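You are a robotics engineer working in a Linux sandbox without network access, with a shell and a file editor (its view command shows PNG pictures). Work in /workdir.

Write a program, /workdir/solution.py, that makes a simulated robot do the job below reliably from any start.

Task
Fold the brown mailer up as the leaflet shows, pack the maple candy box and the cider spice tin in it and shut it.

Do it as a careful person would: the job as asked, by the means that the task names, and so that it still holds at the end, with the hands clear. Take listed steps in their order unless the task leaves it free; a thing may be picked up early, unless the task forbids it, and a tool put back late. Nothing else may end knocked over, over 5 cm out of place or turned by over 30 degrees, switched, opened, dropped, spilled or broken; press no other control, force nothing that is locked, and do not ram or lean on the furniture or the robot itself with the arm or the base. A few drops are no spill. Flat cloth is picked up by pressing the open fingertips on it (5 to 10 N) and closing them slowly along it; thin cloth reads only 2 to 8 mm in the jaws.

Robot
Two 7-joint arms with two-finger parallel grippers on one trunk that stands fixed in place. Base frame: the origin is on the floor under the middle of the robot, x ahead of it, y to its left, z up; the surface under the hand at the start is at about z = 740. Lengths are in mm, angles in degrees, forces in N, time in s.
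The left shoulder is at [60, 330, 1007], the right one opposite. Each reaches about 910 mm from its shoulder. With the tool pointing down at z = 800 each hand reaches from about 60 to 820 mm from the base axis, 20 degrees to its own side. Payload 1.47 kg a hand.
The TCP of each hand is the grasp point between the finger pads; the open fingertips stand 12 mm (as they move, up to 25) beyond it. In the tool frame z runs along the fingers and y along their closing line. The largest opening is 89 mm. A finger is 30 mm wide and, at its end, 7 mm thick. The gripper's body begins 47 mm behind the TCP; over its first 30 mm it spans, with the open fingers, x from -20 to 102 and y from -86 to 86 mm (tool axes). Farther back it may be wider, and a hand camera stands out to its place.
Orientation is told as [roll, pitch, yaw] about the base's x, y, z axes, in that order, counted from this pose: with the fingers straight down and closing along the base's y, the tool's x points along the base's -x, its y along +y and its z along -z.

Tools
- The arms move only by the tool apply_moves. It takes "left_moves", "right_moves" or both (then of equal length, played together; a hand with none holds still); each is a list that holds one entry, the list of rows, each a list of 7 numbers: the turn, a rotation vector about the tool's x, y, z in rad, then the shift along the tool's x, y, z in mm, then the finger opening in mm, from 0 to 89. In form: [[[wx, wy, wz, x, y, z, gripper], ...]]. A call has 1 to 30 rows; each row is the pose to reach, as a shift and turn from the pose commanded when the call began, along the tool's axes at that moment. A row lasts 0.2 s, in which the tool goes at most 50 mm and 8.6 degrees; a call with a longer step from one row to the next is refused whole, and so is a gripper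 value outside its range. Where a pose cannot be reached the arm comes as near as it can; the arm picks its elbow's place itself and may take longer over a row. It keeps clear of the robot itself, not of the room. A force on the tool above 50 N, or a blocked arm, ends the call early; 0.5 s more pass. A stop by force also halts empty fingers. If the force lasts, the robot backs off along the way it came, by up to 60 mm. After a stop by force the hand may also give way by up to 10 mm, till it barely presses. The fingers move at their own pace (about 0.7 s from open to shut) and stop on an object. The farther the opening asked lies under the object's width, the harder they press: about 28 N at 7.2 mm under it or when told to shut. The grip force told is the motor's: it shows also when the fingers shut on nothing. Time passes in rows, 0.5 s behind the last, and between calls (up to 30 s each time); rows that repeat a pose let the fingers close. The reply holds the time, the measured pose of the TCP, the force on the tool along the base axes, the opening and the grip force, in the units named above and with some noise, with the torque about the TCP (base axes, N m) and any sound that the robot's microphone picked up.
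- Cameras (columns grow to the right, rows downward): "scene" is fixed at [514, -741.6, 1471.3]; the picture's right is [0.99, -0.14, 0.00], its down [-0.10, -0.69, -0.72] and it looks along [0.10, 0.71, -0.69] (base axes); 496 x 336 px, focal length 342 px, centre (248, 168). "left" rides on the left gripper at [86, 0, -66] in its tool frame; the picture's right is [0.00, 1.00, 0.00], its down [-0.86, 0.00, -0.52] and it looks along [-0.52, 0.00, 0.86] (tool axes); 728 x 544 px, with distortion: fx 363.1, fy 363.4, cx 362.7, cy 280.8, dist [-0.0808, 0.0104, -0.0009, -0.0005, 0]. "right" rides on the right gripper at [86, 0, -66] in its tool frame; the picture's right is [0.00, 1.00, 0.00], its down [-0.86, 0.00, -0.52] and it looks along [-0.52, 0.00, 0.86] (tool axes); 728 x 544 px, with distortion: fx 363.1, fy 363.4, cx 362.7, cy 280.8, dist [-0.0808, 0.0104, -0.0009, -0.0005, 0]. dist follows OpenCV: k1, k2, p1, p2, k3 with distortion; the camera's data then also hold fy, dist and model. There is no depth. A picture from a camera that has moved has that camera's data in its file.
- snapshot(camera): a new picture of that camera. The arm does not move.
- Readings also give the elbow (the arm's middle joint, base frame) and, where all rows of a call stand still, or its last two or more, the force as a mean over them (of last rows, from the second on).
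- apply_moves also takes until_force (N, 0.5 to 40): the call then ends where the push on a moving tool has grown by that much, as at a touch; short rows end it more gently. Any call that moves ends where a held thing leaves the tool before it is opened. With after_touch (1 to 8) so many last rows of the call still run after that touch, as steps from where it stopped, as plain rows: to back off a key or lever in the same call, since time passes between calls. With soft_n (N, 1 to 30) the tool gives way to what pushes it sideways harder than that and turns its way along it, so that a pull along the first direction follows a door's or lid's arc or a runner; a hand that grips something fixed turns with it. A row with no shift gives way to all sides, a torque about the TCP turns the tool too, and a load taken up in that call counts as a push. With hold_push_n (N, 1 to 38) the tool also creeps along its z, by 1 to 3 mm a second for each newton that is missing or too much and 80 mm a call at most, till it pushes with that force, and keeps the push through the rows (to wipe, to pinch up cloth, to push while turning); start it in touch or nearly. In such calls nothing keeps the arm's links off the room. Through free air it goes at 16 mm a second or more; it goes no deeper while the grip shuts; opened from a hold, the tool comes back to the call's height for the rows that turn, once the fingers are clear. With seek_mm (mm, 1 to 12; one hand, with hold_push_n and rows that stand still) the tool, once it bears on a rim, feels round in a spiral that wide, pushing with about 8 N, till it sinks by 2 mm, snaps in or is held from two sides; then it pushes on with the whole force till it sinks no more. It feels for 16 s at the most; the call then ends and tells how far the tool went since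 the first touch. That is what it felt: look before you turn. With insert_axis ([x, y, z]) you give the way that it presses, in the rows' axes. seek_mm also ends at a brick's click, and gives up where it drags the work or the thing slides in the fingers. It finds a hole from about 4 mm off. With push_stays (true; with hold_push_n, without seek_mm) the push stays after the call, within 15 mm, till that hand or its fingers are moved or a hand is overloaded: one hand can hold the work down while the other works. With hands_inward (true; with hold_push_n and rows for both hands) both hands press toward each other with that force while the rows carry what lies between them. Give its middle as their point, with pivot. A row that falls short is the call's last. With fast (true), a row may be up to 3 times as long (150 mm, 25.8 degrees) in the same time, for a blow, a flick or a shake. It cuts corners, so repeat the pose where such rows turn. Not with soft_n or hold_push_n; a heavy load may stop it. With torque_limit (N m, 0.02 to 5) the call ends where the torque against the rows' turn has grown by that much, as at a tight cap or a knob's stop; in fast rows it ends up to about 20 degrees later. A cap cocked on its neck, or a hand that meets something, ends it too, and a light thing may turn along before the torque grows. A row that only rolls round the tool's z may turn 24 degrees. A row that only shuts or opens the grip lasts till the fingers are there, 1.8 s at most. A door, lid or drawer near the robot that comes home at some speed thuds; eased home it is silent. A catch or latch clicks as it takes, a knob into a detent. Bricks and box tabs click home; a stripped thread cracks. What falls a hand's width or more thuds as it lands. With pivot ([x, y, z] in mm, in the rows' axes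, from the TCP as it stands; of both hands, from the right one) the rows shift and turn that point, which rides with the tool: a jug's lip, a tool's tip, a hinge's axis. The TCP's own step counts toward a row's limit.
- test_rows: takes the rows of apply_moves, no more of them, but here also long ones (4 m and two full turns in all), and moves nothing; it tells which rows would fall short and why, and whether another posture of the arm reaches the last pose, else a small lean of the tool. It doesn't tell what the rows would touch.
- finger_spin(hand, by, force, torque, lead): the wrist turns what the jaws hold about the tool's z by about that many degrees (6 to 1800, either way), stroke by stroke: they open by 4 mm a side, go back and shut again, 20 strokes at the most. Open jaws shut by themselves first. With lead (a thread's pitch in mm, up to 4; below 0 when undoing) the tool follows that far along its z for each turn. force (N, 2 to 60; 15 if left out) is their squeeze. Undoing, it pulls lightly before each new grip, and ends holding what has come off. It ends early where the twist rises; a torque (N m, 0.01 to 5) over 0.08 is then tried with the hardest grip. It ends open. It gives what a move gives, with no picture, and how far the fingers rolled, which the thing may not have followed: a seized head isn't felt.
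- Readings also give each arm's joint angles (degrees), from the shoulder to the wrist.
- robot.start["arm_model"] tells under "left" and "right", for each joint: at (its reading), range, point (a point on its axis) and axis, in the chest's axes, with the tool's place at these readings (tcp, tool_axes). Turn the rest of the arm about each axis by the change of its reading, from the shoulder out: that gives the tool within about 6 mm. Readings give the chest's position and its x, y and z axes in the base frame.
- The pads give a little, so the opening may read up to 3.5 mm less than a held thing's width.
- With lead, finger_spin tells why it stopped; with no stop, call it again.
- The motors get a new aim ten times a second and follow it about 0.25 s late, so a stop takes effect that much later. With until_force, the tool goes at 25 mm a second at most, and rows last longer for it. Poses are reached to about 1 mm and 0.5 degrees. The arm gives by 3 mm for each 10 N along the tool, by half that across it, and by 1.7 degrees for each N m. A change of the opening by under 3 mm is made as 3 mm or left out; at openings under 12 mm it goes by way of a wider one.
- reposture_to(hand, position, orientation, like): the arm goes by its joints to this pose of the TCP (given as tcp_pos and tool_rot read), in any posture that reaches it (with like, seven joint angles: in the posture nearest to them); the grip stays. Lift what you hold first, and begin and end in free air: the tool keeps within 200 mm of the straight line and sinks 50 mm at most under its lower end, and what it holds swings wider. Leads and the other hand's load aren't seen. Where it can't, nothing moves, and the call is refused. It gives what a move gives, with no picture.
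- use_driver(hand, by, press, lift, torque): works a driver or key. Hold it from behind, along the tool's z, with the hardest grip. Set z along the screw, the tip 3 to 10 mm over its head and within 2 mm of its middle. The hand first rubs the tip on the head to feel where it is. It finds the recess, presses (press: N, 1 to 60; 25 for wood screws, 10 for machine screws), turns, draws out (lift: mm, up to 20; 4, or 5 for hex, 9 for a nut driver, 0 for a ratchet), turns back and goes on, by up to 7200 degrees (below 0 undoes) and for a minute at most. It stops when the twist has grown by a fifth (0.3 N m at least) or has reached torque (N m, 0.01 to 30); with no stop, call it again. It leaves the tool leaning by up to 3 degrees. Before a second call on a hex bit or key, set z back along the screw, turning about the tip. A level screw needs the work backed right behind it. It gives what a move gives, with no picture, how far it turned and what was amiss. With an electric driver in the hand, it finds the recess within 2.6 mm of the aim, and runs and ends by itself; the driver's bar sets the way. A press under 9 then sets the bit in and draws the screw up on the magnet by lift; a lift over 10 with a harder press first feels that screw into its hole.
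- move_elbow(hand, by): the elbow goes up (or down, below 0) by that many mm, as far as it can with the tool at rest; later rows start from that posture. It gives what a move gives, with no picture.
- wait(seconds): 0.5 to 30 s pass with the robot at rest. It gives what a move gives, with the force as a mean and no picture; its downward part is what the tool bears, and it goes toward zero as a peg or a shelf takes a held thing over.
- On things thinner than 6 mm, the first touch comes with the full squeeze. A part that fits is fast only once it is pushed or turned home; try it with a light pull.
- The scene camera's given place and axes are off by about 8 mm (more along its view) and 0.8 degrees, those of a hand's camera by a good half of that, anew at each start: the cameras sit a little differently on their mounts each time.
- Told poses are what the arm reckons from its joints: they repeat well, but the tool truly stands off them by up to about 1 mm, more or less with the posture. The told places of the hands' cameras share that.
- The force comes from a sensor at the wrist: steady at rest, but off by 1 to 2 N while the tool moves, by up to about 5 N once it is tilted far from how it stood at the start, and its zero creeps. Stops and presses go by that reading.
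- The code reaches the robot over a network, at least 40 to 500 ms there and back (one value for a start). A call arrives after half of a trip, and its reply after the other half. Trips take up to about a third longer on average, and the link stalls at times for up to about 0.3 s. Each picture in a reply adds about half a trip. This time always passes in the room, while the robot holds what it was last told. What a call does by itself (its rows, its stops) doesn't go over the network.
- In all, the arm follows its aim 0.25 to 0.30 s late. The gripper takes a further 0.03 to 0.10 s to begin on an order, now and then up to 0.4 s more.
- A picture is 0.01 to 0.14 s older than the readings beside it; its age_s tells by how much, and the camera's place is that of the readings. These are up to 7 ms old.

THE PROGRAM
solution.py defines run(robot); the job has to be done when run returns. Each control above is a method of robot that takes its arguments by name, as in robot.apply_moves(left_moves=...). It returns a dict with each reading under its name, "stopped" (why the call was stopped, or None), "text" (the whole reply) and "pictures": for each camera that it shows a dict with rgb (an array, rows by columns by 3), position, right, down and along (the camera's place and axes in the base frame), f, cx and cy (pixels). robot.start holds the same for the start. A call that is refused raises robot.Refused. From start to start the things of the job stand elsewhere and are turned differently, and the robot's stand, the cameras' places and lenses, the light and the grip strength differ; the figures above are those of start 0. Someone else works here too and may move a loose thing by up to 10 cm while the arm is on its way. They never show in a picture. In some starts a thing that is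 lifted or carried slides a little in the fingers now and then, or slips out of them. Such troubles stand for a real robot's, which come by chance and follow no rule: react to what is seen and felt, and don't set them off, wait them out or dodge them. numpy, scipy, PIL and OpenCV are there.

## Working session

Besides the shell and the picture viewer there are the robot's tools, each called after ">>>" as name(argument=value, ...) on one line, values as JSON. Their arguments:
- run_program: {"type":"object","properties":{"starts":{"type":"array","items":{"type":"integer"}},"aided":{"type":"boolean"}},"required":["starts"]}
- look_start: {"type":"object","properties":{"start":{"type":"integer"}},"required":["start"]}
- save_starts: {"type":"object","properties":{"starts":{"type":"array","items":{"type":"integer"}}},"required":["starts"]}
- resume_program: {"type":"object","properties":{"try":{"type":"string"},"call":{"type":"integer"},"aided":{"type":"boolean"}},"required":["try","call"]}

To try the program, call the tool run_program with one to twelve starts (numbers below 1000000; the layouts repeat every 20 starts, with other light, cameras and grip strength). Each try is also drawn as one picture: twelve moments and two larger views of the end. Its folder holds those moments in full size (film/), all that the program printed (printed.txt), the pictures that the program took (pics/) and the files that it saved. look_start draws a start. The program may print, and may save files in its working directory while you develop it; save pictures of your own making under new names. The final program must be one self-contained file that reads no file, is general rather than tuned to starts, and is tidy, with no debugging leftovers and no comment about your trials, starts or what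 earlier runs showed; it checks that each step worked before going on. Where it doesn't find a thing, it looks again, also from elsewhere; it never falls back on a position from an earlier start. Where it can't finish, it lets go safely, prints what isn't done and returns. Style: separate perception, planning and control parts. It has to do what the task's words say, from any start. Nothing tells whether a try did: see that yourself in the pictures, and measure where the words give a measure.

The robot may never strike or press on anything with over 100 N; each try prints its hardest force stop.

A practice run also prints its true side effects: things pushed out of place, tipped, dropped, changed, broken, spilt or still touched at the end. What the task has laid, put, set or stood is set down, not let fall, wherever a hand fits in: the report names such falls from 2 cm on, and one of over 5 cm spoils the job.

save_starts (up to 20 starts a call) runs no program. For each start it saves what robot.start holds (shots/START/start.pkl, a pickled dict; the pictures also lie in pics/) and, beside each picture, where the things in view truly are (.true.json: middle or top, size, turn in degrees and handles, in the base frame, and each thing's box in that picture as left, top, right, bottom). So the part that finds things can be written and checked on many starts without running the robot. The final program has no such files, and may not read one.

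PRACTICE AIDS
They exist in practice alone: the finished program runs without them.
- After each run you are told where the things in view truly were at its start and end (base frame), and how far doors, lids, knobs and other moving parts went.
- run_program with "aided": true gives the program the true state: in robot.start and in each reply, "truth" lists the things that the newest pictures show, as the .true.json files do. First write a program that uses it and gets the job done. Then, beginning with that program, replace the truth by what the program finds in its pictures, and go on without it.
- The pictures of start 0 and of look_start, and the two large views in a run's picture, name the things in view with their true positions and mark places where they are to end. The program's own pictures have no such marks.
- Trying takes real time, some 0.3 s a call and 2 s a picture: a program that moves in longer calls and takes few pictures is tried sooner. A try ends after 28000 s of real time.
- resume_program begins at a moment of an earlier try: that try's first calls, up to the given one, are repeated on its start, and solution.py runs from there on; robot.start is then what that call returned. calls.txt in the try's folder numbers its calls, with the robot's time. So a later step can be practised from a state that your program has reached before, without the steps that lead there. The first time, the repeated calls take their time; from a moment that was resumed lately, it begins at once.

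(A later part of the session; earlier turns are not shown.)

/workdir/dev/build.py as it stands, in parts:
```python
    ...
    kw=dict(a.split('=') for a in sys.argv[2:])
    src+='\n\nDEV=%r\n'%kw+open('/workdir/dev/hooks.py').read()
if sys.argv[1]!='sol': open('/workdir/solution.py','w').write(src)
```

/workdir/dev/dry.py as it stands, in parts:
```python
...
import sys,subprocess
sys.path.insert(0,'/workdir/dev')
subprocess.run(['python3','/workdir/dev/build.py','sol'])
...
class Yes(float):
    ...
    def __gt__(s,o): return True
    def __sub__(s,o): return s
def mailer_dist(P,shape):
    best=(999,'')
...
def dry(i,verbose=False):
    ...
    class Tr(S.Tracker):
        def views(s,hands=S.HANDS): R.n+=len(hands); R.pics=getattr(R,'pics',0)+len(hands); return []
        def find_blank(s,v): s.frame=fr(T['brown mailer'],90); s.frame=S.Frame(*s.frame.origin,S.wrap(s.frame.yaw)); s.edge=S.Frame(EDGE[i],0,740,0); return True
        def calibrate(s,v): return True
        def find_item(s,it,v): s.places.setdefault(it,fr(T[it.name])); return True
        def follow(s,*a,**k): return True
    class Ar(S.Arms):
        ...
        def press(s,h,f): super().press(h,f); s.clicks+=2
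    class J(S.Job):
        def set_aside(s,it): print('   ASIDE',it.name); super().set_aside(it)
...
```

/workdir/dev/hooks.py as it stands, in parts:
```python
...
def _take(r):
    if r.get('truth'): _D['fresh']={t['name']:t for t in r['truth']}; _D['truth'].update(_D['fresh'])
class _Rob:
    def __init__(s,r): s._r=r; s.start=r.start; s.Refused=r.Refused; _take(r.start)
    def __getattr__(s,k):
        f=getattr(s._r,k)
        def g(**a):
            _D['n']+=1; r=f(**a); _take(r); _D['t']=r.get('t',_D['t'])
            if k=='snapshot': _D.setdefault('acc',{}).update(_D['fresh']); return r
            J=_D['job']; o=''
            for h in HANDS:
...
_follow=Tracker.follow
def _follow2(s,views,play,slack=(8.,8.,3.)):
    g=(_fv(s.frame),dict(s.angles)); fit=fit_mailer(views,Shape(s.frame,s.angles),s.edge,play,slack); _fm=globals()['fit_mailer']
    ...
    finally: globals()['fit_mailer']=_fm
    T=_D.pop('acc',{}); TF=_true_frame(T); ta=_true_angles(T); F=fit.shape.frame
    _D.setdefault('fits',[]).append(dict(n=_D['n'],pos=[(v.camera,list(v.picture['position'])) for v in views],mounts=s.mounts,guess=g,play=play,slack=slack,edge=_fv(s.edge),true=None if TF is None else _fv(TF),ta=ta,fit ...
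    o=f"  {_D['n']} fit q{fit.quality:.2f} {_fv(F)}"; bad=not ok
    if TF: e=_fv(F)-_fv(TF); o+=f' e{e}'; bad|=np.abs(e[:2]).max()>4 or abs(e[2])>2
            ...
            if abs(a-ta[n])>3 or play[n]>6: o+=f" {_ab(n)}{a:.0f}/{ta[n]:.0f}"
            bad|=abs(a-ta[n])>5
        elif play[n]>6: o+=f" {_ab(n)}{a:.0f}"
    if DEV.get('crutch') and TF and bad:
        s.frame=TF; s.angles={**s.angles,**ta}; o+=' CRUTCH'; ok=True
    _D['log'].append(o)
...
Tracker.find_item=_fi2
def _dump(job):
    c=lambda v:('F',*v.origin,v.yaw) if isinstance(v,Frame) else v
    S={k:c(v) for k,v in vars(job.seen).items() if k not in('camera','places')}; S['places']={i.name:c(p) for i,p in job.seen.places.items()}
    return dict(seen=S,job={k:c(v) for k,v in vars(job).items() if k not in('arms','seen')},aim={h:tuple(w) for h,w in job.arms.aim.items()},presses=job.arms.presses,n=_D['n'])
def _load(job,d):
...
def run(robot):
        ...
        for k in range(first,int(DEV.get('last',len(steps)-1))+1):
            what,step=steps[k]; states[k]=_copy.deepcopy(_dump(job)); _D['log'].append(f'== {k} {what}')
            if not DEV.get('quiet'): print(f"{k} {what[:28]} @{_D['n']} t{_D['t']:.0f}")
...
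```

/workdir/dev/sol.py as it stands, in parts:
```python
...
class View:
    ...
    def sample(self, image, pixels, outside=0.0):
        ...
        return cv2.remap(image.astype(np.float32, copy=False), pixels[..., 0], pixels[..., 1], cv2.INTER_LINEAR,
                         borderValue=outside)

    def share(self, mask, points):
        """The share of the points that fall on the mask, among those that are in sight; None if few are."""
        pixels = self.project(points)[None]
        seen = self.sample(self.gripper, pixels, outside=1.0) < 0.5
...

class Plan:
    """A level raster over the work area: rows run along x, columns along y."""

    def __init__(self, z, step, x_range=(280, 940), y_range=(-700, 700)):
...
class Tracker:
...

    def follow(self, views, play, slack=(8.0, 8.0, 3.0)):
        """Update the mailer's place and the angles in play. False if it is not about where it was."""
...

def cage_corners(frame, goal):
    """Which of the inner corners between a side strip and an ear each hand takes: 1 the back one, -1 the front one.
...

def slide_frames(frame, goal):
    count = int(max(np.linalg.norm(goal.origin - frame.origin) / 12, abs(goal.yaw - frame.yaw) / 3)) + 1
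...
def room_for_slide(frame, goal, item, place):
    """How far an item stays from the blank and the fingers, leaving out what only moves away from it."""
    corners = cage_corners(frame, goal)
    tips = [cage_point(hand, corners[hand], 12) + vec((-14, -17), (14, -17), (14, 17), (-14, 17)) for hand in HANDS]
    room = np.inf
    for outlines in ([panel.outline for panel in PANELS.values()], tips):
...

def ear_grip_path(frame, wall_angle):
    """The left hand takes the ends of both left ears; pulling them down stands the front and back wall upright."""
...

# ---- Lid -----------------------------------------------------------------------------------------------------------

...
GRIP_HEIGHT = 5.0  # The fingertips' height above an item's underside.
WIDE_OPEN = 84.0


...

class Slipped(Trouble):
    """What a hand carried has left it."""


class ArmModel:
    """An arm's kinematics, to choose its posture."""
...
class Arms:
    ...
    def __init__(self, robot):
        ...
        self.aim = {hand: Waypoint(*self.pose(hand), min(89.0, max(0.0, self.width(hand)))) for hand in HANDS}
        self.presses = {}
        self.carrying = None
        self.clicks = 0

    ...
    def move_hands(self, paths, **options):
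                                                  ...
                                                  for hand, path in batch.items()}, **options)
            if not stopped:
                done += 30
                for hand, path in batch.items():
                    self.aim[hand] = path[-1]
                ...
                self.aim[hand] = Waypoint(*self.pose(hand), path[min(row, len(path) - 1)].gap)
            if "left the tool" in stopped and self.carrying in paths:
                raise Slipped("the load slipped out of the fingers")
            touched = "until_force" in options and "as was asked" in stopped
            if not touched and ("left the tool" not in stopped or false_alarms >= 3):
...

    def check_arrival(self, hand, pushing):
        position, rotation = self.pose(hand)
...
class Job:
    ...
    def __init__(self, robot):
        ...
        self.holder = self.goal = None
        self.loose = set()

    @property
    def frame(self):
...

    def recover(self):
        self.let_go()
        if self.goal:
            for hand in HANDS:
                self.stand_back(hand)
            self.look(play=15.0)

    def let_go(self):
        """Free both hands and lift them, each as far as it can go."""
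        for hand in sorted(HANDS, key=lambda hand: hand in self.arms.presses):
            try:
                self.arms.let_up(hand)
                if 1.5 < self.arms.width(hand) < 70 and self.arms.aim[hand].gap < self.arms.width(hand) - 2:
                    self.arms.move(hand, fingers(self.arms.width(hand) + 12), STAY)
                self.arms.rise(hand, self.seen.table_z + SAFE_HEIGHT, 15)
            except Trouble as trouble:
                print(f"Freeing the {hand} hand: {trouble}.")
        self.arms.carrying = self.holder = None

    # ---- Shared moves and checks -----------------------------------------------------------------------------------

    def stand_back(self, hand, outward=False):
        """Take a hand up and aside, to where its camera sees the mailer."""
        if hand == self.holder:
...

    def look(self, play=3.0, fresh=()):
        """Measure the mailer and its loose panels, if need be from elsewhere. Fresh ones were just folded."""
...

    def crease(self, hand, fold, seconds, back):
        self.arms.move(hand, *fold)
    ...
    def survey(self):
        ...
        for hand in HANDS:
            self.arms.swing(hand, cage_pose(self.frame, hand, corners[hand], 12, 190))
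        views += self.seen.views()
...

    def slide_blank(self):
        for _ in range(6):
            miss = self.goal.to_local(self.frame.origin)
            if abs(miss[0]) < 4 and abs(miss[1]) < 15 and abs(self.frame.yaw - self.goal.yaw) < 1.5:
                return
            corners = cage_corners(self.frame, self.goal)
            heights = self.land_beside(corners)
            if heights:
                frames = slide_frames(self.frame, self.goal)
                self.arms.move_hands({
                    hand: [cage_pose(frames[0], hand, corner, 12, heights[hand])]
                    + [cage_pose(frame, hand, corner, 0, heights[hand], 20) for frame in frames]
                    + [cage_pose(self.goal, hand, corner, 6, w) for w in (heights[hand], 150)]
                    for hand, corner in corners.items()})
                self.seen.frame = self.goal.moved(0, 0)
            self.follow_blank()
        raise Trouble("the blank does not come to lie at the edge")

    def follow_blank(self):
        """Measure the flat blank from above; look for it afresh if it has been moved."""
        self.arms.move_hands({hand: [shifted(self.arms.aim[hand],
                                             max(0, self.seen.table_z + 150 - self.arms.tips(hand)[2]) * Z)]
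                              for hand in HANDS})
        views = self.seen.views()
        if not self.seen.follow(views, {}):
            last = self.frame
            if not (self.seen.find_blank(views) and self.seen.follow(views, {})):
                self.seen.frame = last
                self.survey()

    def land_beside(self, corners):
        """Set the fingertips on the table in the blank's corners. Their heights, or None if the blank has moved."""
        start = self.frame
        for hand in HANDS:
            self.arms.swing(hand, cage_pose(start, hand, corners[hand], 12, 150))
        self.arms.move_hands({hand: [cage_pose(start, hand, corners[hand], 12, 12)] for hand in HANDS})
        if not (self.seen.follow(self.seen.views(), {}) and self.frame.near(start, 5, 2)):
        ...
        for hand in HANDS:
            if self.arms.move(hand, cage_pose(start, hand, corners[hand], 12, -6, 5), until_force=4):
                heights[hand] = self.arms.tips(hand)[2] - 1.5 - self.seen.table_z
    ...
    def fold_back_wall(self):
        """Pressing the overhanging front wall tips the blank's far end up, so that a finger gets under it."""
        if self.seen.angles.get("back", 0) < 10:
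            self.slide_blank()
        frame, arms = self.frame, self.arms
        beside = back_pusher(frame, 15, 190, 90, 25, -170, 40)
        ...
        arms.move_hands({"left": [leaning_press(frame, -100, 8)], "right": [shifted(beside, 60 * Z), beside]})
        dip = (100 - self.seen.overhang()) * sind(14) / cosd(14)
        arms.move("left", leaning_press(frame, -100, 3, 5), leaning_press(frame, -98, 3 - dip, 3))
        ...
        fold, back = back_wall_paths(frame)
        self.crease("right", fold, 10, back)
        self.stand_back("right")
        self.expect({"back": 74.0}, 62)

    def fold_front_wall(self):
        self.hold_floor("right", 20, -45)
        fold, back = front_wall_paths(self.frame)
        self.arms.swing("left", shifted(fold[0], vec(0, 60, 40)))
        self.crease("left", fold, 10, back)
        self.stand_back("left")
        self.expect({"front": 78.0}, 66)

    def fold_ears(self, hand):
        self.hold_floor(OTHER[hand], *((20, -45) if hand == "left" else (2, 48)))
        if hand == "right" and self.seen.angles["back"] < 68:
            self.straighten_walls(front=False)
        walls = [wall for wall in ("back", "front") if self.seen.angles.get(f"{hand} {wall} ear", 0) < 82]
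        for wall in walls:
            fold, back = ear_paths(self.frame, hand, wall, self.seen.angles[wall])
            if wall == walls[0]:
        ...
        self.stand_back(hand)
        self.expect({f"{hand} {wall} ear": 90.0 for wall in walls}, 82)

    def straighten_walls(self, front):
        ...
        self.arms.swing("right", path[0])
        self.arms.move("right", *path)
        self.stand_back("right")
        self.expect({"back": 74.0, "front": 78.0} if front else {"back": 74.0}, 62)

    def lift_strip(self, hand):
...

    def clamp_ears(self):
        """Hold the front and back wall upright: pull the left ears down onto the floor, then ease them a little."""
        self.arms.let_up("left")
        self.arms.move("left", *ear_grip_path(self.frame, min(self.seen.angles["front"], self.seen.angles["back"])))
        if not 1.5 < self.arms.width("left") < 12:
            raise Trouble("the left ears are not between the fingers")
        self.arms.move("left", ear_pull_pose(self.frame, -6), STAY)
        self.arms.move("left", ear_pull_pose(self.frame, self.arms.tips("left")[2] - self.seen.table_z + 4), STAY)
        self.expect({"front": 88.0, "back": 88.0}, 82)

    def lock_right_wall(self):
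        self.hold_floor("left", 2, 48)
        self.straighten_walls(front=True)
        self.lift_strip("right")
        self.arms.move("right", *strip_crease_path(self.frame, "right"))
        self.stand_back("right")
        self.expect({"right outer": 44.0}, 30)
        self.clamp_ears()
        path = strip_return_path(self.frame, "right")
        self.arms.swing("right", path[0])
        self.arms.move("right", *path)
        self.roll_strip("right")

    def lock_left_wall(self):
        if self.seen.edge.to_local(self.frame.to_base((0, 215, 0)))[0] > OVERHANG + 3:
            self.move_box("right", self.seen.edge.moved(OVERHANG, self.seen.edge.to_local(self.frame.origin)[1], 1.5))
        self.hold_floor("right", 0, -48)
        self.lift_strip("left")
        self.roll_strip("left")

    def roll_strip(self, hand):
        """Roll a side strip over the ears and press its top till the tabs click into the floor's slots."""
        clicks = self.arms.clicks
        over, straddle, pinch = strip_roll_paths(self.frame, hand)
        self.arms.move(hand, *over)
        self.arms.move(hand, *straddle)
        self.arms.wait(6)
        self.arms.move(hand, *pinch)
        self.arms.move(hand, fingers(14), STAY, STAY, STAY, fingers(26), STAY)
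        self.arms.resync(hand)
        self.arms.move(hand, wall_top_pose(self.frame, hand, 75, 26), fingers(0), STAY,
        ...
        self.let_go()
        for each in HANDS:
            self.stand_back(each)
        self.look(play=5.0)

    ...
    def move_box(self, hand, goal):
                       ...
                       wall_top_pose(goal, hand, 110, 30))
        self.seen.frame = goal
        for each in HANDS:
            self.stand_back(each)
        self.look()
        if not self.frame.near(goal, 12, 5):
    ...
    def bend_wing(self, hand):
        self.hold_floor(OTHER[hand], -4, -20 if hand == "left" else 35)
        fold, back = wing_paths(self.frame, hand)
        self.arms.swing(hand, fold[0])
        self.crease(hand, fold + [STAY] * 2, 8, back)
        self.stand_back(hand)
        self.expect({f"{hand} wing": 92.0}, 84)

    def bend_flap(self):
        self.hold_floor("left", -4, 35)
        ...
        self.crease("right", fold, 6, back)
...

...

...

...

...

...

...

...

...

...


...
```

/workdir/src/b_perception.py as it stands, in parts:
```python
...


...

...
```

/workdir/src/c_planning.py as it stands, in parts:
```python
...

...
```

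```bash
cd /workdir; cat > /tmp/e.py <<'E'
import sys; sys.path.insert(0,'/workdir/dev')
from ed import *
# ---- perception
sub(B,"LEAST_QUALITY = 0.58\n","")
between(B,"    def share(self","\n\nclass Plan","")
s=open(B).read().replace("borderValue=outside)\n\n\n\nclass Plan","borderValue=outside)\n\n\nclass Plan"); open(B,'w').write(s)
between(B,"    def follow(self","    def inset(",'''    def follow(self, views, play, least_quality=0.62):
        """Update the mailer's place and the angles in play. False if it is not about where it was."""
        fits = [fit_mailer(views, Shape(self.frame, {**self.angles, **outcome}), self.edge,
                           {**play, **dict.fromkeys(outcome, 12.0)}) for outcome in self.outcomes]
        fit = max(fits, key=lambda fit: fit.evidence + 20 * (fit is fits[0]))
        if fit.quality < least_quality:
            return False
        self.frame, self.angles, self.outcomes = fit.shape.frame, fit.shape.angles, [{}]
        return True

    def search(self, views, play):
        """Find the mailer even if it has been moved."""
        last, grid = self.frame, range(-80, 81, 40)
        angles = [{**self.angles, **outcome} for outcome in self.outcomes]
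        guesses = [Shape(last, each) for each in angles]
        guesses += [Shape(last.moved(du, dv, dyaw), angles[0]) for du in grid for dv in grid for dyaw in (-12, 12)]
        fits = [fit_mailer(views, guess, self.edge, {}, (16.0, 16.0, 7.0)) for guess in guesses]
        self.frame = max(fits, key=lambda fit: fit.evidence).shape.frame
        if self.follow(views, play, 0.55):
            return True
        self.frame = last
        return False

''')
# ---- planning
between(P,"def cage_corners","def slide_frames",'''def cage_corners(frame, goal, flat=True):
    """Where each hand's fingers push a side strip: in its corner with an ear, or near its end once a wall is up.

    For a wide turn, two diagonal corners cage the blank; the front one is taken on the side that lies farther on
    the table. Else each hand takes the corner from which it pushes its side the way that it has to go.
    """
    if abs(frame.yaw - goal.yaw) > 8:
        ends = {hand: s if frame.yaw > goal.yaw else -s for hand, s in SIDE.items()}
    else:
        ends = {hand: 1 if frame.to_local(goal.to_base((0, s * 160, 0)))[0] < 0 else -1 for hand, s in SIDE.items()}
    corner = vec(STRIP_EDGE + 7.5, EAR_END + 15.5) if flat else vec(58, 200)
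    return {hand: corner * (ends[hand], s) for hand, s in SIDE.items()}


def cage_pose(frame, corner, clearance, height, speed=40.0):
    way = np.sign(corner)
    return tips_at(frame, (*(corner + clearance * way), height), upright(-way[1] * 90), 0.0, speed)


''')
sub(P,"""    corners = cage_corners(frame, goal)
    tips = [cage_point(hand, corners[hand], 12) + vec((-14, -17), (14, -17), (14, 17), (-14, 17)) for hand in HANDS]
""","""    tips = [corner + 12 * np.sign(corner) + vec((-14, -17), (14, -17), (14, 17), (-14, 17))
            for corner in cage_corners(frame, goal).values()]
""")
# ---- control
sub(C,'''class Slipped(Trouble):
    """What a hand carried has left it."""


''','')
sub(C,"""        self.presses = {}
        self.carrying = None
""","""        self.presses, self.loads = {}, {}
""")
sub(C,"""            if not stopped:
                done += 30
""","""            self.check_loads()
            if not stopped:
                done += 30
""")
sub(C,"""            if "left the tool" in stopped and self.carrying in paths:
                raise Slipped("the load slipped out of the fingers")
""","")
sub(C,"    def check_arrival(",'''    def check_loads(self):
        """Fingers that carry a load keep the opening at which they took it."""
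        for hand, width in list(self.loads.items()):
            if self.width(hand) < width - 2.5:
                del self.loads[hand]
                self.resync(hand)
                raise Trouble(f"the load slipped out of the {hand} hand")

    def check_arrival(''')
# ---- job
between(J,"    def recover(self)","    # ---- Shared",'''    def recover(self):
        self.let_go()
        if self.goal:
            self.clear_view()
            self.look(play=10.0)

    def let_go(self):
        """Set down what is carried, free both hands and lift them, each as far as it can go."""
        arms = self.arms
        for hand in sorted(HANDS, key=lambda hand: hand in arms.presses):
            try:
                arms.let_up(hand)
                if arms.loads.pop(hand, None):
                    height = arms.tips(hand)[2] - self.seen.table_z - GRIP_HEIGHT
                    arms.move(hand, shifted(arms.aim[hand], -height * Z, 5), until_force=6)
                if arms.aim[hand].gap < arms.width(hand) - 2:
                    arms.move(hand, fingers(min(WIDE_OPEN, arms.width(hand) + 12)), STAY)
                arms.rise(hand, self.seen.table_z + SAFE_HEIGHT, 15)
            except Trouble as trouble:
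                print(f"Freeing the {hand} hand: {trouble}.")
        self.holder = None

''')
between(J,"    def look(self","    def crease(",'''    def clear_view(self):
        for hand in sorted(HANDS, key=lambda hand: hand == self.holder):
            self.stand_back(hand)

    def look(self, play=3.0):
        """Measure the mailer and its loose panels, if need be from elsewhere."""
        if self.seen.follow(self.seen.views(), dict.fromkeys(self.loose, play)):
            return
        for outward in (True, False):
            for hand in HANDS:
                if hand != self.holder:
                    self.stand_back(hand, outward)
            if self.seen.search(self.seen.views(), dict.fromkeys(self.loose, 8.0)):
                return
        raise Trouble("the mailer is not to be seen")

    def begin_fold(self, angles):
        self.seen.anticipate(angles)
        self.loose.update(angles)

    def check_fold(self, least):
        """Check that the panels which were just folded stand at this angle or more."""
        names = list(self.seen.outcomes[0])
        self.look(5.0)
        for name in names:
            if self.seen.angles[name] < least:
                raise Trouble(f"the {name} stands at only {self.seen.angles[name]:.0f} degrees")

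    def pin(self, hand, above, on, force):
        """Press on the mailer to hold it, and measure it once it is held."""
        if self.arms.move(hand, shifted(on, 6 * Z), until_force=6) if not self.arms.move(hand, *above) else True:
            raise Trouble(f"the {hand} hand met something on its way down")
        self.arms.move(hand, on._replace(speed=3))
        self.arms.press(hand, force)
        self.holder, last = hand, self.frame
        self.look()
        if not self.frame.near(last, 10, 5):
            raise Trouble("the mailer has moved")

    def hold_floor(self, hand, u, v):
        if hand != self.holder:
            self.clear_view()
            *above, on = [tips_at(self.frame, (u, v, w), HOLDING) for w in (SAFE_HEIGHT, 70, 2)]
            self.pin(hand, above, on, HOLD_FORCE)

''')
sub(J,"        if self.arms.move(hand, shifted(on, 6 * Z), until_force=6) if not self.arms.move(hand, *above) else True:\n","        self.arms.move(hand, *above)\n        if self.arms.move(hand, shifted(on, 7 * Z), until_force=6):\n")
sub(J,"cage_pose(self.frame, hand, corners[hand], 12, 190)","cage_pose(self.frame, corners[hand], 12, 190)")
between(J,"    def slide_blank","    def land_beside",'''    def slide_blank(self):
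        flat = self.seen.angles.get("back", 0) < 10
        for _ in range(6):
            if not flat:
                self.goal = self.seen.edge.moved(OVERHANG, self.seen.edge.to_local(self.frame.origin)[1])
            miss = self.goal.to_local(self.frame.origin)
            if abs(miss[0]) < 4 and abs(miss[1]) < 15 and abs(self.frame.yaw - self.goal.yaw) < 1.5:
                return
            corners = cage_corners(self.frame, self.goal, flat)
            heights = self.land_beside(corners)
            if heights:
                frames = slide_frames(self.frame, self.goal)
                self.arms.move_hands({
                    hand: [cage_pose(frames[0], corner, 12, heights[hand])]
                    + [cage_pose(frame, corner, 0, heights[hand], 20) for frame in frames]
                    + [cage_pose(self.goal, corner, 6, w) for w in (heights[hand], 150)]
                    for hand, corner in corners.items()})
                self.seen.frame = self.goal
            for hand in HANDS:
                self.arms.rise(hand, self.seen.table_z + 148)
            self.look()
        raise Trouble("the blank does not come to lie at the edge")

    def keep_at_edge(self, right_play=25.0):
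        """Slide the partly folded blank back if it has strayed from the table's edge."""
        left, right = (self.seen.inset(SIDE[hand] * 215) - OVERHANG for hand in HANDS)
        if not (-25 < left < 25 and -25 < right < right_play):
            self.clear_view()
            self.slide_blank()
            self.clear_view()

''')
sub(J,"cage_pose(start, hand, corners[hand], 12, 150)","cage_pose(start, corners[hand], 12, 150)")
sub(J,"cage_pose(start, hand, corners[hand], 12, 12)","cage_pose(start, corners[hand], 12, 12)")
sub(J,"cage_pose(start, hand, corners[hand], 12, -6, 5)","cage_pose(start, corners[hand], 12, -6, 5)")
sub(J,"""        if self.seen.angles.get("back", 0) < 10:
            self.slide_blank()
        frame, arms""","""        self.slide_blank()
        frame, arms""")
sub(J,"self.seen.overhang()","self.seen.inset()")
sub(J,"""        self.crease("right", fold, 10, back)
        self.stand_back("right")
        self.expect({"back": 74.0}, 62)
""","""        self.begin_fold({"back": 74.0})
        self.crease("right", fold, 10, back)
        self.stand_back("right")
        self.check_fold(62)
""")
sub(J,"""    def fold_front_wall(self):
""","""    def fold_front_wall(self):
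        self.keep_at_edge()
""")
sub(J,"""        self.crease("left", fold, 10, back)
        self.stand_back("left")
        self.expect({"front": 78.0}, 66)
""","""        self.begin_fold({"front": 78.0})
        self.crease("left", fold, 10, back)
        self.stand_back("left")
        self.check_fold(66)
""")
sub(J,"""    def fold_ears(self, hand):
""","""    def fold_ears(self, hand):
        self.keep_at_edge()
""")
sub(J,"""        for wall in walls:
            fold, back = ear_paths""","""        self.begin_fold({f"{hand} {wall} ear": 90.0 for wall in walls})
        for wall in walls:
            fold, back = ear_paths""")
sub(J,"""self.expect({f"{hand} {wall} ear": 90.0 for wall in walls}, 82)""","self.check_fold(82)")
sub(J,"""        self.arms.move("right", *path)
        self.stand_back("right")
        self.expect({"back": 74.0, "front": 78.0} if front else {"back": 74.0}, 62)
""","""        self.begin_fold({"back": 74.0, "front": 78.0} if front else {"back": 74.0})
        self.arms.move("right", *path)
        self.stand_back("right")
        self.check_fold(62)
""")
between(J,"    def clamp_ears","    # ---- Lid",'''    def clamp_ears(self):
        """Hold the front and back wall upright: pull the left ears down onto the floor, then ease them a little."""
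        self.arms.let_up("left")
        self.arms.move("left", *ear_grip_path(self.frame, min(self.seen.angles["front"], self.seen.angles["back"])))
        if not 1.5 < self.arms.width("left") < 12:
            raise Trouble("the left ears are not between the fingers")
        self.begin_fold({"front": 90.0, "back": 90.0})
        self.arms.move("left", ear_pull_pose(self.frame, -6), STAY)
        self.arms.move("left", ear_pull_pose(self.frame, self.arms.tips("left")[2] - self.seen.table_z + 2.5), STAY)
        self.check_fold(82)

    def lock_right_wall(self):
        flat = self.seen.angles.get("right outer", 0) < 20
        if flat:
            self.keep_at_edge(right_play=7.0)
        self.hold_floor("left", 2, 48)
        if flat:
            self.straighten_walls(front=True)
            self.begin_fold({"right outer": 44.0})
            self.lift_strip("right")
            self.arms.move("right", *strip_crease_path(self.frame, "right"))
            self.stand_back("right")
            self.check_fold(30)
        self.clamp_ears()
        self.roll_strip("right")

    def lock_left_wall(self):
        if self.seen.angles.get("left outer", 0) < 20 and not -20 < self.seen.inset(215) - OVERHANG < 4:
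            self.move_box("right", self.seen.edge.moved(OVERHANG, self.seen.edge.to_local(self.frame.origin)[1], 1.5))
        self.hold_floor("right", 0, -48)
        self.roll_strip("left")

    def roll_strip(self, hand):
        """Roll a side strip over the ears and press its top till the tabs click into the floor's slots."""
        arms, clicks = self.arms, self.arms.clicks
        creases = [f"{hand} {name}" for name in ("outer", "top", "inner")]
        outer, top, inner = (self.seen.angles.get(name, 0.0) for name in creases)
        over, straddle, pinch = strip_roll_paths(self.frame, hand)
        if top + inner > 60:
            path = strip_regrip_path(self.frame, hand, outer) + straddle[3:]
        elif outer > 20:
            path = strip_return_path(self.frame, hand) + over + straddle
        else:
            path = strip_lift_path(self.frame, hand, self.seen.edge) + over + straddle
        self.seen.outcomes = [dict(zip(creases, angles)) for angles in ((50, 40, 70), (45, 20, 15), (outer, top, inner))]
        arms.swing(hand, path[0])
        self.crease(hand, path, 6, pinch + [fingers(14), STAY, STAY, STAY, fingers(26), STAY])
        arms.resync(hand)
        arms.move(hand, wall_top_pose(self.frame, hand, 75, 26), fingers(0), STAY,
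                  wall_top_pose(self.frame, hand, 62, speed=3))
        arms.press(hand, 22)
        arms.let_up(hand)
        if arms.clicks < clicks + 2:
            raise Trouble("the tabs did not click home")
        fixed = ["front", "back", f"{hand} front ear", f"{hand} back ear", *creases]
        self.seen.angles.update(dict.fromkeys(fixed, 90.0))
        self.seen.outcomes = [{}]
        self.loose -= set(fixed)
        self.let_go()

''')
sub(J,"""        for each in HANDS:
            self.stand_back(each)
        self.arms.move(hand, wall_top_pose(self.frame, hand, 100, 30)""","""        self.clear_view()
        self.look()
        self.arms.move(hand, wall_top_pose(self.frame, hand, 100, 30)""")
sub(J,"""        self.seen.frame = goal
        for each in HANDS:
            self.stand_back(each)
""","""        self.seen.frame = goal
        self.clear_view()
""")
sub(J,"""    def lock_left_wall(self):
""","""    def lock_left_wall(self):
        self.clear_view()
        self.look(play=5.0)
""")
sub(J,"""        self.hold_floor(OTHER[hand], -4, -20 if hand == "left" else 35)
        fold, back = wing_paths(self.frame, hand)
        self.arms.swing(hand, fold[0])
""","""        self.hold_floor(OTHER[hand], -20, -20 if hand == "left" else 35)
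        fold, back = wing_paths(self.frame, hand)
        self.arms.swing(hand, fold[0])
        self.begin_fold({f"{hand} wing": 96.0})
""")
sub(J,"""self.expect({f"{hand} wing": 92.0}, 84)""","self.check_fold(84)")
sub(J,"""self.hold_floor("left", -4, 35)""","""self.hold_floor("left", -20, 35)""")
sub(J,"""        self.crease("right", fold, 6, back)
""","""        self.begin_fold({"lid": -55.0, "flap": 64.0})
        self.crease("right", fold, 6, back)
""")
sub(J,"""        self.seen.angles["lid"] = -55.0
        self.loose.add("lid")
        self.expect({"flap": 64.0}, 45)
""","""        self.check_fold(45, "flap")
""")
sub(J,'''    def check_fold(self, least):
        """Check that the panels which were just folded stand at this angle or more."""
        names = list(self.seen.outcomes[0])
''','''    def check_fold(self, least, *names):
        """Check that the panels which were just folded, or the named ones, stand at this angle or more."""
        names = names or list(self.seen.outcomes[0])
''')
between(J,"    def shut_lid","    # ---- Items",'''    def shut_lid(self):
        self.clear_view()
        self.look()
        self.arms.swing("left", shifted(rim_press(self.frame, 170), vec(15, 45, 0)))
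        self.pin("left", [rim_press(self.frame, 100)], rim_press(self.frame, 61), 22)
        forward, tuck, home = closing_paths(self.frame, self.seen.angles["lid"])
        self.arms.swing("right", forward[0])
        self.loose = set()
        self.begin_fold({"lid": 90.0})
        self.seen.outcomes[0]["flap"] = 90.0
        for path in (forward, tuck, home):
            self.arms.move("right", *path)
        self.arms.wait(5)
        self.arms.move("right", shifted(self.arms.aim["right"], 40 * Z, 4))
        self.clear_view()
        self.check_fold(85, "lid")

''')
between(J,"    def pick(self","    def set_aside",'''    def pick(self, item):
        """Grip an item across its width. It is looked at on the way down, since it may be moved meanwhile."""
        for again in range(4):
            place = self.seen.places[item]
            hand = "left" if self.frame.to_local(place.origin)[1] > 0 else "right"
            self.arms.rise(hand, self.seen.table_z + SAFE_HEIGHT)
            self.arms.swing(hand, item_pose(place, item, hand, 150, WIDE_OPEN))
            if not self.seen.find_item(item, self.seen.views([hand])):
                self.search_item(item)
                continue
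            for height in (70, 28):
                self.arms.move(hand, item_pose(self.seen.places[item], item, hand, height, WIDE_OPEN))
                in_sight = self.seen.find_item(item, self.seen.views([hand]))
            if (in_sight or again) and self.grip(hand, item):
                return hand
        raise Trouble(f"the {item.name} did not come between the fingers")

    def grip(self, hand, item):
        arms, place = self.arms, self.seen.places[item]
        arms.move(hand, item_pose(place, item, hand, 28, WIDE_OPEN))
        if arms.move(hand, item_pose(place, item, hand, GRIP_HEIGHT, WIDE_OPEN, 8), until_force=8):
            return False
        arms.move(hand, fingers(item.width - SQUEEZE), STAY, STAY, STAY)
        if not -4.5 < arms.width(hand) - item.width < 3:
            arms.move(hand, fingers(WIDE_OPEN), STAY)
            return False
        arms.loads[hand] = arms.width(hand)
        return True

    def release(self, hand, item):
        del self.arms.loads[hand]
        self.arms.move(hand, fingers(item.width + 6), STAY, STAY)
        self.arms.rise(hand, self.seen.table_z + 150, 20)

''')
between(J,"    def set_aside","\n\ndef run(",'''    def set_aside(self, item):
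        hand = self.pick(item)
        place, gap = self.seen.places[item], item.width - SQUEEZE
        spot = parking_place(self.frame, self.goal, item, place)
        self.arms.move(hand, item_pose(place, item, hand, 18, gap, 8), item_pose(spot, item, hand, 18, gap, 20),
                       item_pose(spot, item, hand, GRIP_HEIGHT + 1, gap, 4))
        self.release(hand, item)
        self.seen.places[item] = spot

    def is_packed(self, hand, item, level):
        """Look into the mailer from above."""
        self.arms.swing(hand, box_pose(self.frame, item, hand, (-8, SIDE[hand] * 15, 160), item.width + 6))
        return self.seen.shows_packed(item, level, *self.seen.views([hand]))

    def pack(self, item, level):
        """Lay an item in the box, on what lies that high in it."""
        self.clear_view()
        self.look()
        if item in self.taken:
            if self.is_packed("left", item, level):
                return
            self.clear_view()
        hand = self.pick(item)
        self.taken.add(item)
        *carry, lay = packing_path(self.frame, item, hand, self.seen.places[item], level)
        self.arms.move(hand, *carry)
        self.arms.move(hand, lay, until_force=6)
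        self.release(hand, item)
        if not self.is_packed(hand, item, level):
            raise Trouble(f"the {item.name} is not to be seen in the mailer")
''')
sub(J,"        self.loose = set()\n\n    @property","        self.loose, self.taken = set(), set()\n\n    @property")
sub(P,"WIDE_OPEN = 84.0\n","WIDE_OPEN, SQUEEZE = 84.0, 8.0\n")
open(P,'a').write('''

def packing_path(frame, item, hand, place, level):
    """Carry an item low over the table, lift it over the side wall and lower it as far as the fingers fit in."""
    gap, beside = item.width - SQUEEZE, SIDE[hand] * 200
    points = [(-10, beside, 24, 25), (-10, beside, 82, 20), (-10, 0, 82, 25), (2, 0, 76, 15), (2, 0, 45, 15),
              (2, 0, max(18.0, level + GRIP_HEIGHT + 0.5), 4)]
    return [item_pose(place, item, hand, 24, gap, 10)] + [box_pose(frame, item, hand, point, gap, speed)
                                                          for *point, speed in points]
''')
sub(P,"def ear_grip_path(",'''def strip_regrip_path(frame, hand, outer):
    """Straddle a strip that has sprung back curled and stand it up again."""
    s, gap = SIDE[hand], 52.0

    def straddle(angle, lean, clearance, height):
        wall = turn(X, s * (angle - 90))
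        rotation = wall @ turn(X, -s * lean) @ HOLDING
        outer_tip = vec(0, s * HALF_WIDTH, CARD / 2) + wall @ vec(-4, s * (CARD / 2 + clearance), height)
        return tips_at(frame, outer_tip - s * gap / 2 * rotation[:, 1], rotation, gap, 12)

    poses = [(outer, 5, 30, 150), (outer, 12, 14, 90), (outer, 15, 12, 44), (outer, 15, 0, 44), (65, 15, 0, 44),
             (78, 15, 0, 44), (90, 15, 0, 44), (90, 0, 1, 44)]
    return [straddle(*pose) for pose in poses if pose[0] >= outer]


def ear_grip_path(''')
E
python3 /tmp/e.py; python3 dev/build.py sol; python3 -m pyflakes dev/sol.py; sed -n '80,$p' dev/dry.py
```

```text
    for what,step in job.steps():
        R.step=what
        try: step()
        except S.Trouble as t: print(' TROUBLE',what,t); break
        if verbose: print(what,R.n,round(R.t))
    print(f'start {i} goal {job.goal.origin[:2].round()} t={R.t:.0f} calls={R.n} pics={R.pics}')
    for (st,k),(v,t) in R.notes.items(): print(f'   {st[:26]}: {k} {v:.0f} {t}')
if __name__=='__main__':
    for i in sys.argv[1].split(','): dry(int(i),len(sys.argv)>2)
python3.13: No module named pyflakes
```

```bash
cd /workdir; cat > /tmp/e.py <<'E'
import sys; sys.path.insert(0,'/workdir/dev')
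from ed import *
sub(J,"if arms.aim[hand].gap < arms.width(hand) - 2:","if arms.aim[hand].gap < arms.width(hand) - 1.2:")
H='/workdir/dev/hooks.py'
between(H,"def _follow2","    T=_D.pop('acc'",'''def _follow2(s,views,play,least_quality=0.62):
    g=(_fv(s.frame),{**s.angles,**s.outcomes[0]}); outs=s.outcomes; _fm=globals()['fit_mailer']; got=[]; slack=(8.,8.,3.)
    def fm(*a): got.append(_fm(*a)); return got[-1]
    globals()['fit_mailer']=fm
    try: ok=_follow(s,views,play,least_quality)
    finally: globals()['fit_mailer']=_fm
    fit=max(got,key=lambda f:f.evidence+20*(f is got[0])); play={**play,**dict.fromkeys(outs[0],12.)}
''')
sub(H,"fit=(_fv(F),fit.shape.angles)","fit=(_fv(F),dict(fit.shape.angles))")
sub(H,'''o=f"  {_D['n']} fit q{fit.quality:.2f} {_fv(F)}"; bad=not ok''','''o=f"  {_D['n']} fit q{fit.quality:.2f} ev{fit.evidence:.0f}{'' if fit is got[0] else ' ALT'} {_fv(F)}"; bad=not ok or fit is not got[0]''')
sub(H,"bad|=abs(a-ta[n])>5","bad|=abs(a-ta[n])>(8 if 'ear' in n or 'wing' in n or n in('lid','flap') else 5)")
sub(H,"s.frame=TF; s.angles={**s.angles,**ta}; o+=' CRUTCH'; ok=True","s.frame=TF; s.angles={**s.angles,**outs[0],**ta}; s.outcomes=[{}]; o+=' CRUTCH'; ok=True")
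sub(H,"    if r.get('truth'): _D['fresh']={t['name']:t for t in r['truth']}; _D['truth'].update(_D['fresh'])","""    if r.get('truth'):
        _D['fresh']={t['name']:t for t in r['truth']}
        for n in ('brown mailer',CANDY.name,TIN.name):
            if n in _D['fresh'] and n in _D['truth']:
                d=vec(*_D['fresh'][n]['centre'])-_D['truth'][n]['centre']
                if np.linalg.norm(d)>(7 if n[0]=='b' else 2.5):
                    o=f"  {_D['n']} MOVED {n[:5]} {d} to {_D['fresh'][n]['centre']}"; _D['log'].append(o)
                    if not _D['job'].arms.loads and _D.get('k') not in(1,8) and not (n[0]!='b' and _D.get('k',0)>11): print(o)
        _D['truth'].update(_D['fresh'])""")
sub(H,"what,step=steps[k]; states[k]","_D['k']=k; what,step=steps[k]; states[k]")
sub(H,"job={k:c(v) for k,v in vars(job).items() if k not in('arms','seen')}","job={k:c(v) for k,v in vars(job).items() if k not in('arms','seen','taken')}")
sub(H,"def _dump(job):","""_sp=Tracker.shows_packed
def _sp2(s,item,level,view):
    ok=_sp(s,item,level,view); t=_D['fresh'].get(item.name)
    o=f"  {_D['n']} packed {item.name[:5]} {ok} {s.frame.to_local(t['centre']) if t else ''}"; _D['log'].append(o); print(o)
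    return ok
Tracker.shows_packed=_sp2
def _dump(job):""")
sub('/workdir/dev/dry.py',"        def follow(s,*a,**k): return True","""        def follow(s,*a,**k): s.angles={**s.angles,**s.outcomes[0]}; s.outcomes=[{}]; return True
        def shows_packed(s,*a): return True""")
sub('/workdir/dev/dry.py',"return []\n        def find_blank","return [0]*len(hands)\n        def find_blank")
sub('/workdir/dev/dry.py',"    class J(S.Job):","        def check_loads(s): pass\n    class J(S.Job):")
sub('/workdir/dev/dry.py',"    def __sub__(s,o): return s","    def __sub__(s,o): return s\n    def __bool__(s): return True")
E
python3 /tmp/e.py; cd dev; python3 dry.py 0,2,3 2>&1 | tail -30
```

```text
start 0 goal [467. -10.] t=515 calls=252 pics=62
   lock the right wall: table 10 #87 right knuckle1
   lock the left wall: table 10 #121 left knuckle-1
   lock the left wall: hands 17 #122 body/body
   bend the lid's left wing: swing 15 #150 left left wing
   bend the lid's right wing: swing 15 #168 right right wing
   pack the maple candy box: hands 11 #203 cam/knuckle1
   pack the cider spice tin: hands 11 #224 knuckle-1/cam
start 2 goal [417. -10.] t=513 calls=252 pics=62
   fold up the front wall: plate 27 #45 left body
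   lock the right wall: table 10 #87 right knuckle1
   lock the left wall: table 10 #121 left knuckle-1
   lock the left wall: hands 17 #122 body/body
   bend the lid's left wing: swing 18 #150 left left wing
   bend the lid's right wing: swing 17 #168 right right wing
   pack the maple candy box: hands 11 #203 cam/knuckle1
   pack the cider spice tin: hands 11 #224 knuckle-1/cam
   ASIDE cider spice tin
start 3 goal [417. -10.] t=535 calls=266 pics=65
   fold up the front wall: plate 27 #59 left body
   fold in the left ears: item 10 #66 left knuckle-1 maple candy box
   lock the right wall: table 10 #101 right knuckle1
   lock the left wall: table 10 #135 left knuckle-1
   lock the left wall: hands 17 #136 body/body
   bend the lid's left wing: swing 18 #164 left left wing
   bend the lid's right wing: swing 17 #182 right right wing
   pack the maple candy box: hands 11 #217 cam/knuckle1
   pack the cider spice tin: hands 11 #238 knuckle-1/cam
```

```bash
cd /workdir; cat > /tmp/e.py <<'E'
import sys; sys.path.insert(0,'/workdir/dev')
from ed import *
sub(P,'else 87), 27, X)','else 87), 36, X)')
sub(J,"self.arms.rise(hand, self.seen.table_z + 150, 20)","self.arms.rise(hand, self.seen.table_z + SAFE_HEIGHT, 20)")
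sub(J,"(-8, SIDE[hand] * 15, 160)","(-8, SIDE[hand] * 25, 155)")
E
python3 /tmp/e.py; cd dev; python3 dry.py 3,7 2>&1 | grep -v "table 10\|swing 1[5-9]"; cd ..; python3 dev/build.py dev crutch=1 tries=2 quiet=1
```

```text
   ASIDE cider spice tin
start 3 goal [417. -10.] t=535 calls=266 pics=65
   fold up the front wall: plate 27 #59 left body
   lock the left wall: hands 17 #136 body/body
   ASIDE maple candy box
start 7 goal [417. -10.] t=536 calls=266 pics=65
   fold up the front wall: plate 27 #59 left body
   lock the left wall: hands 17 #136 body/body
```

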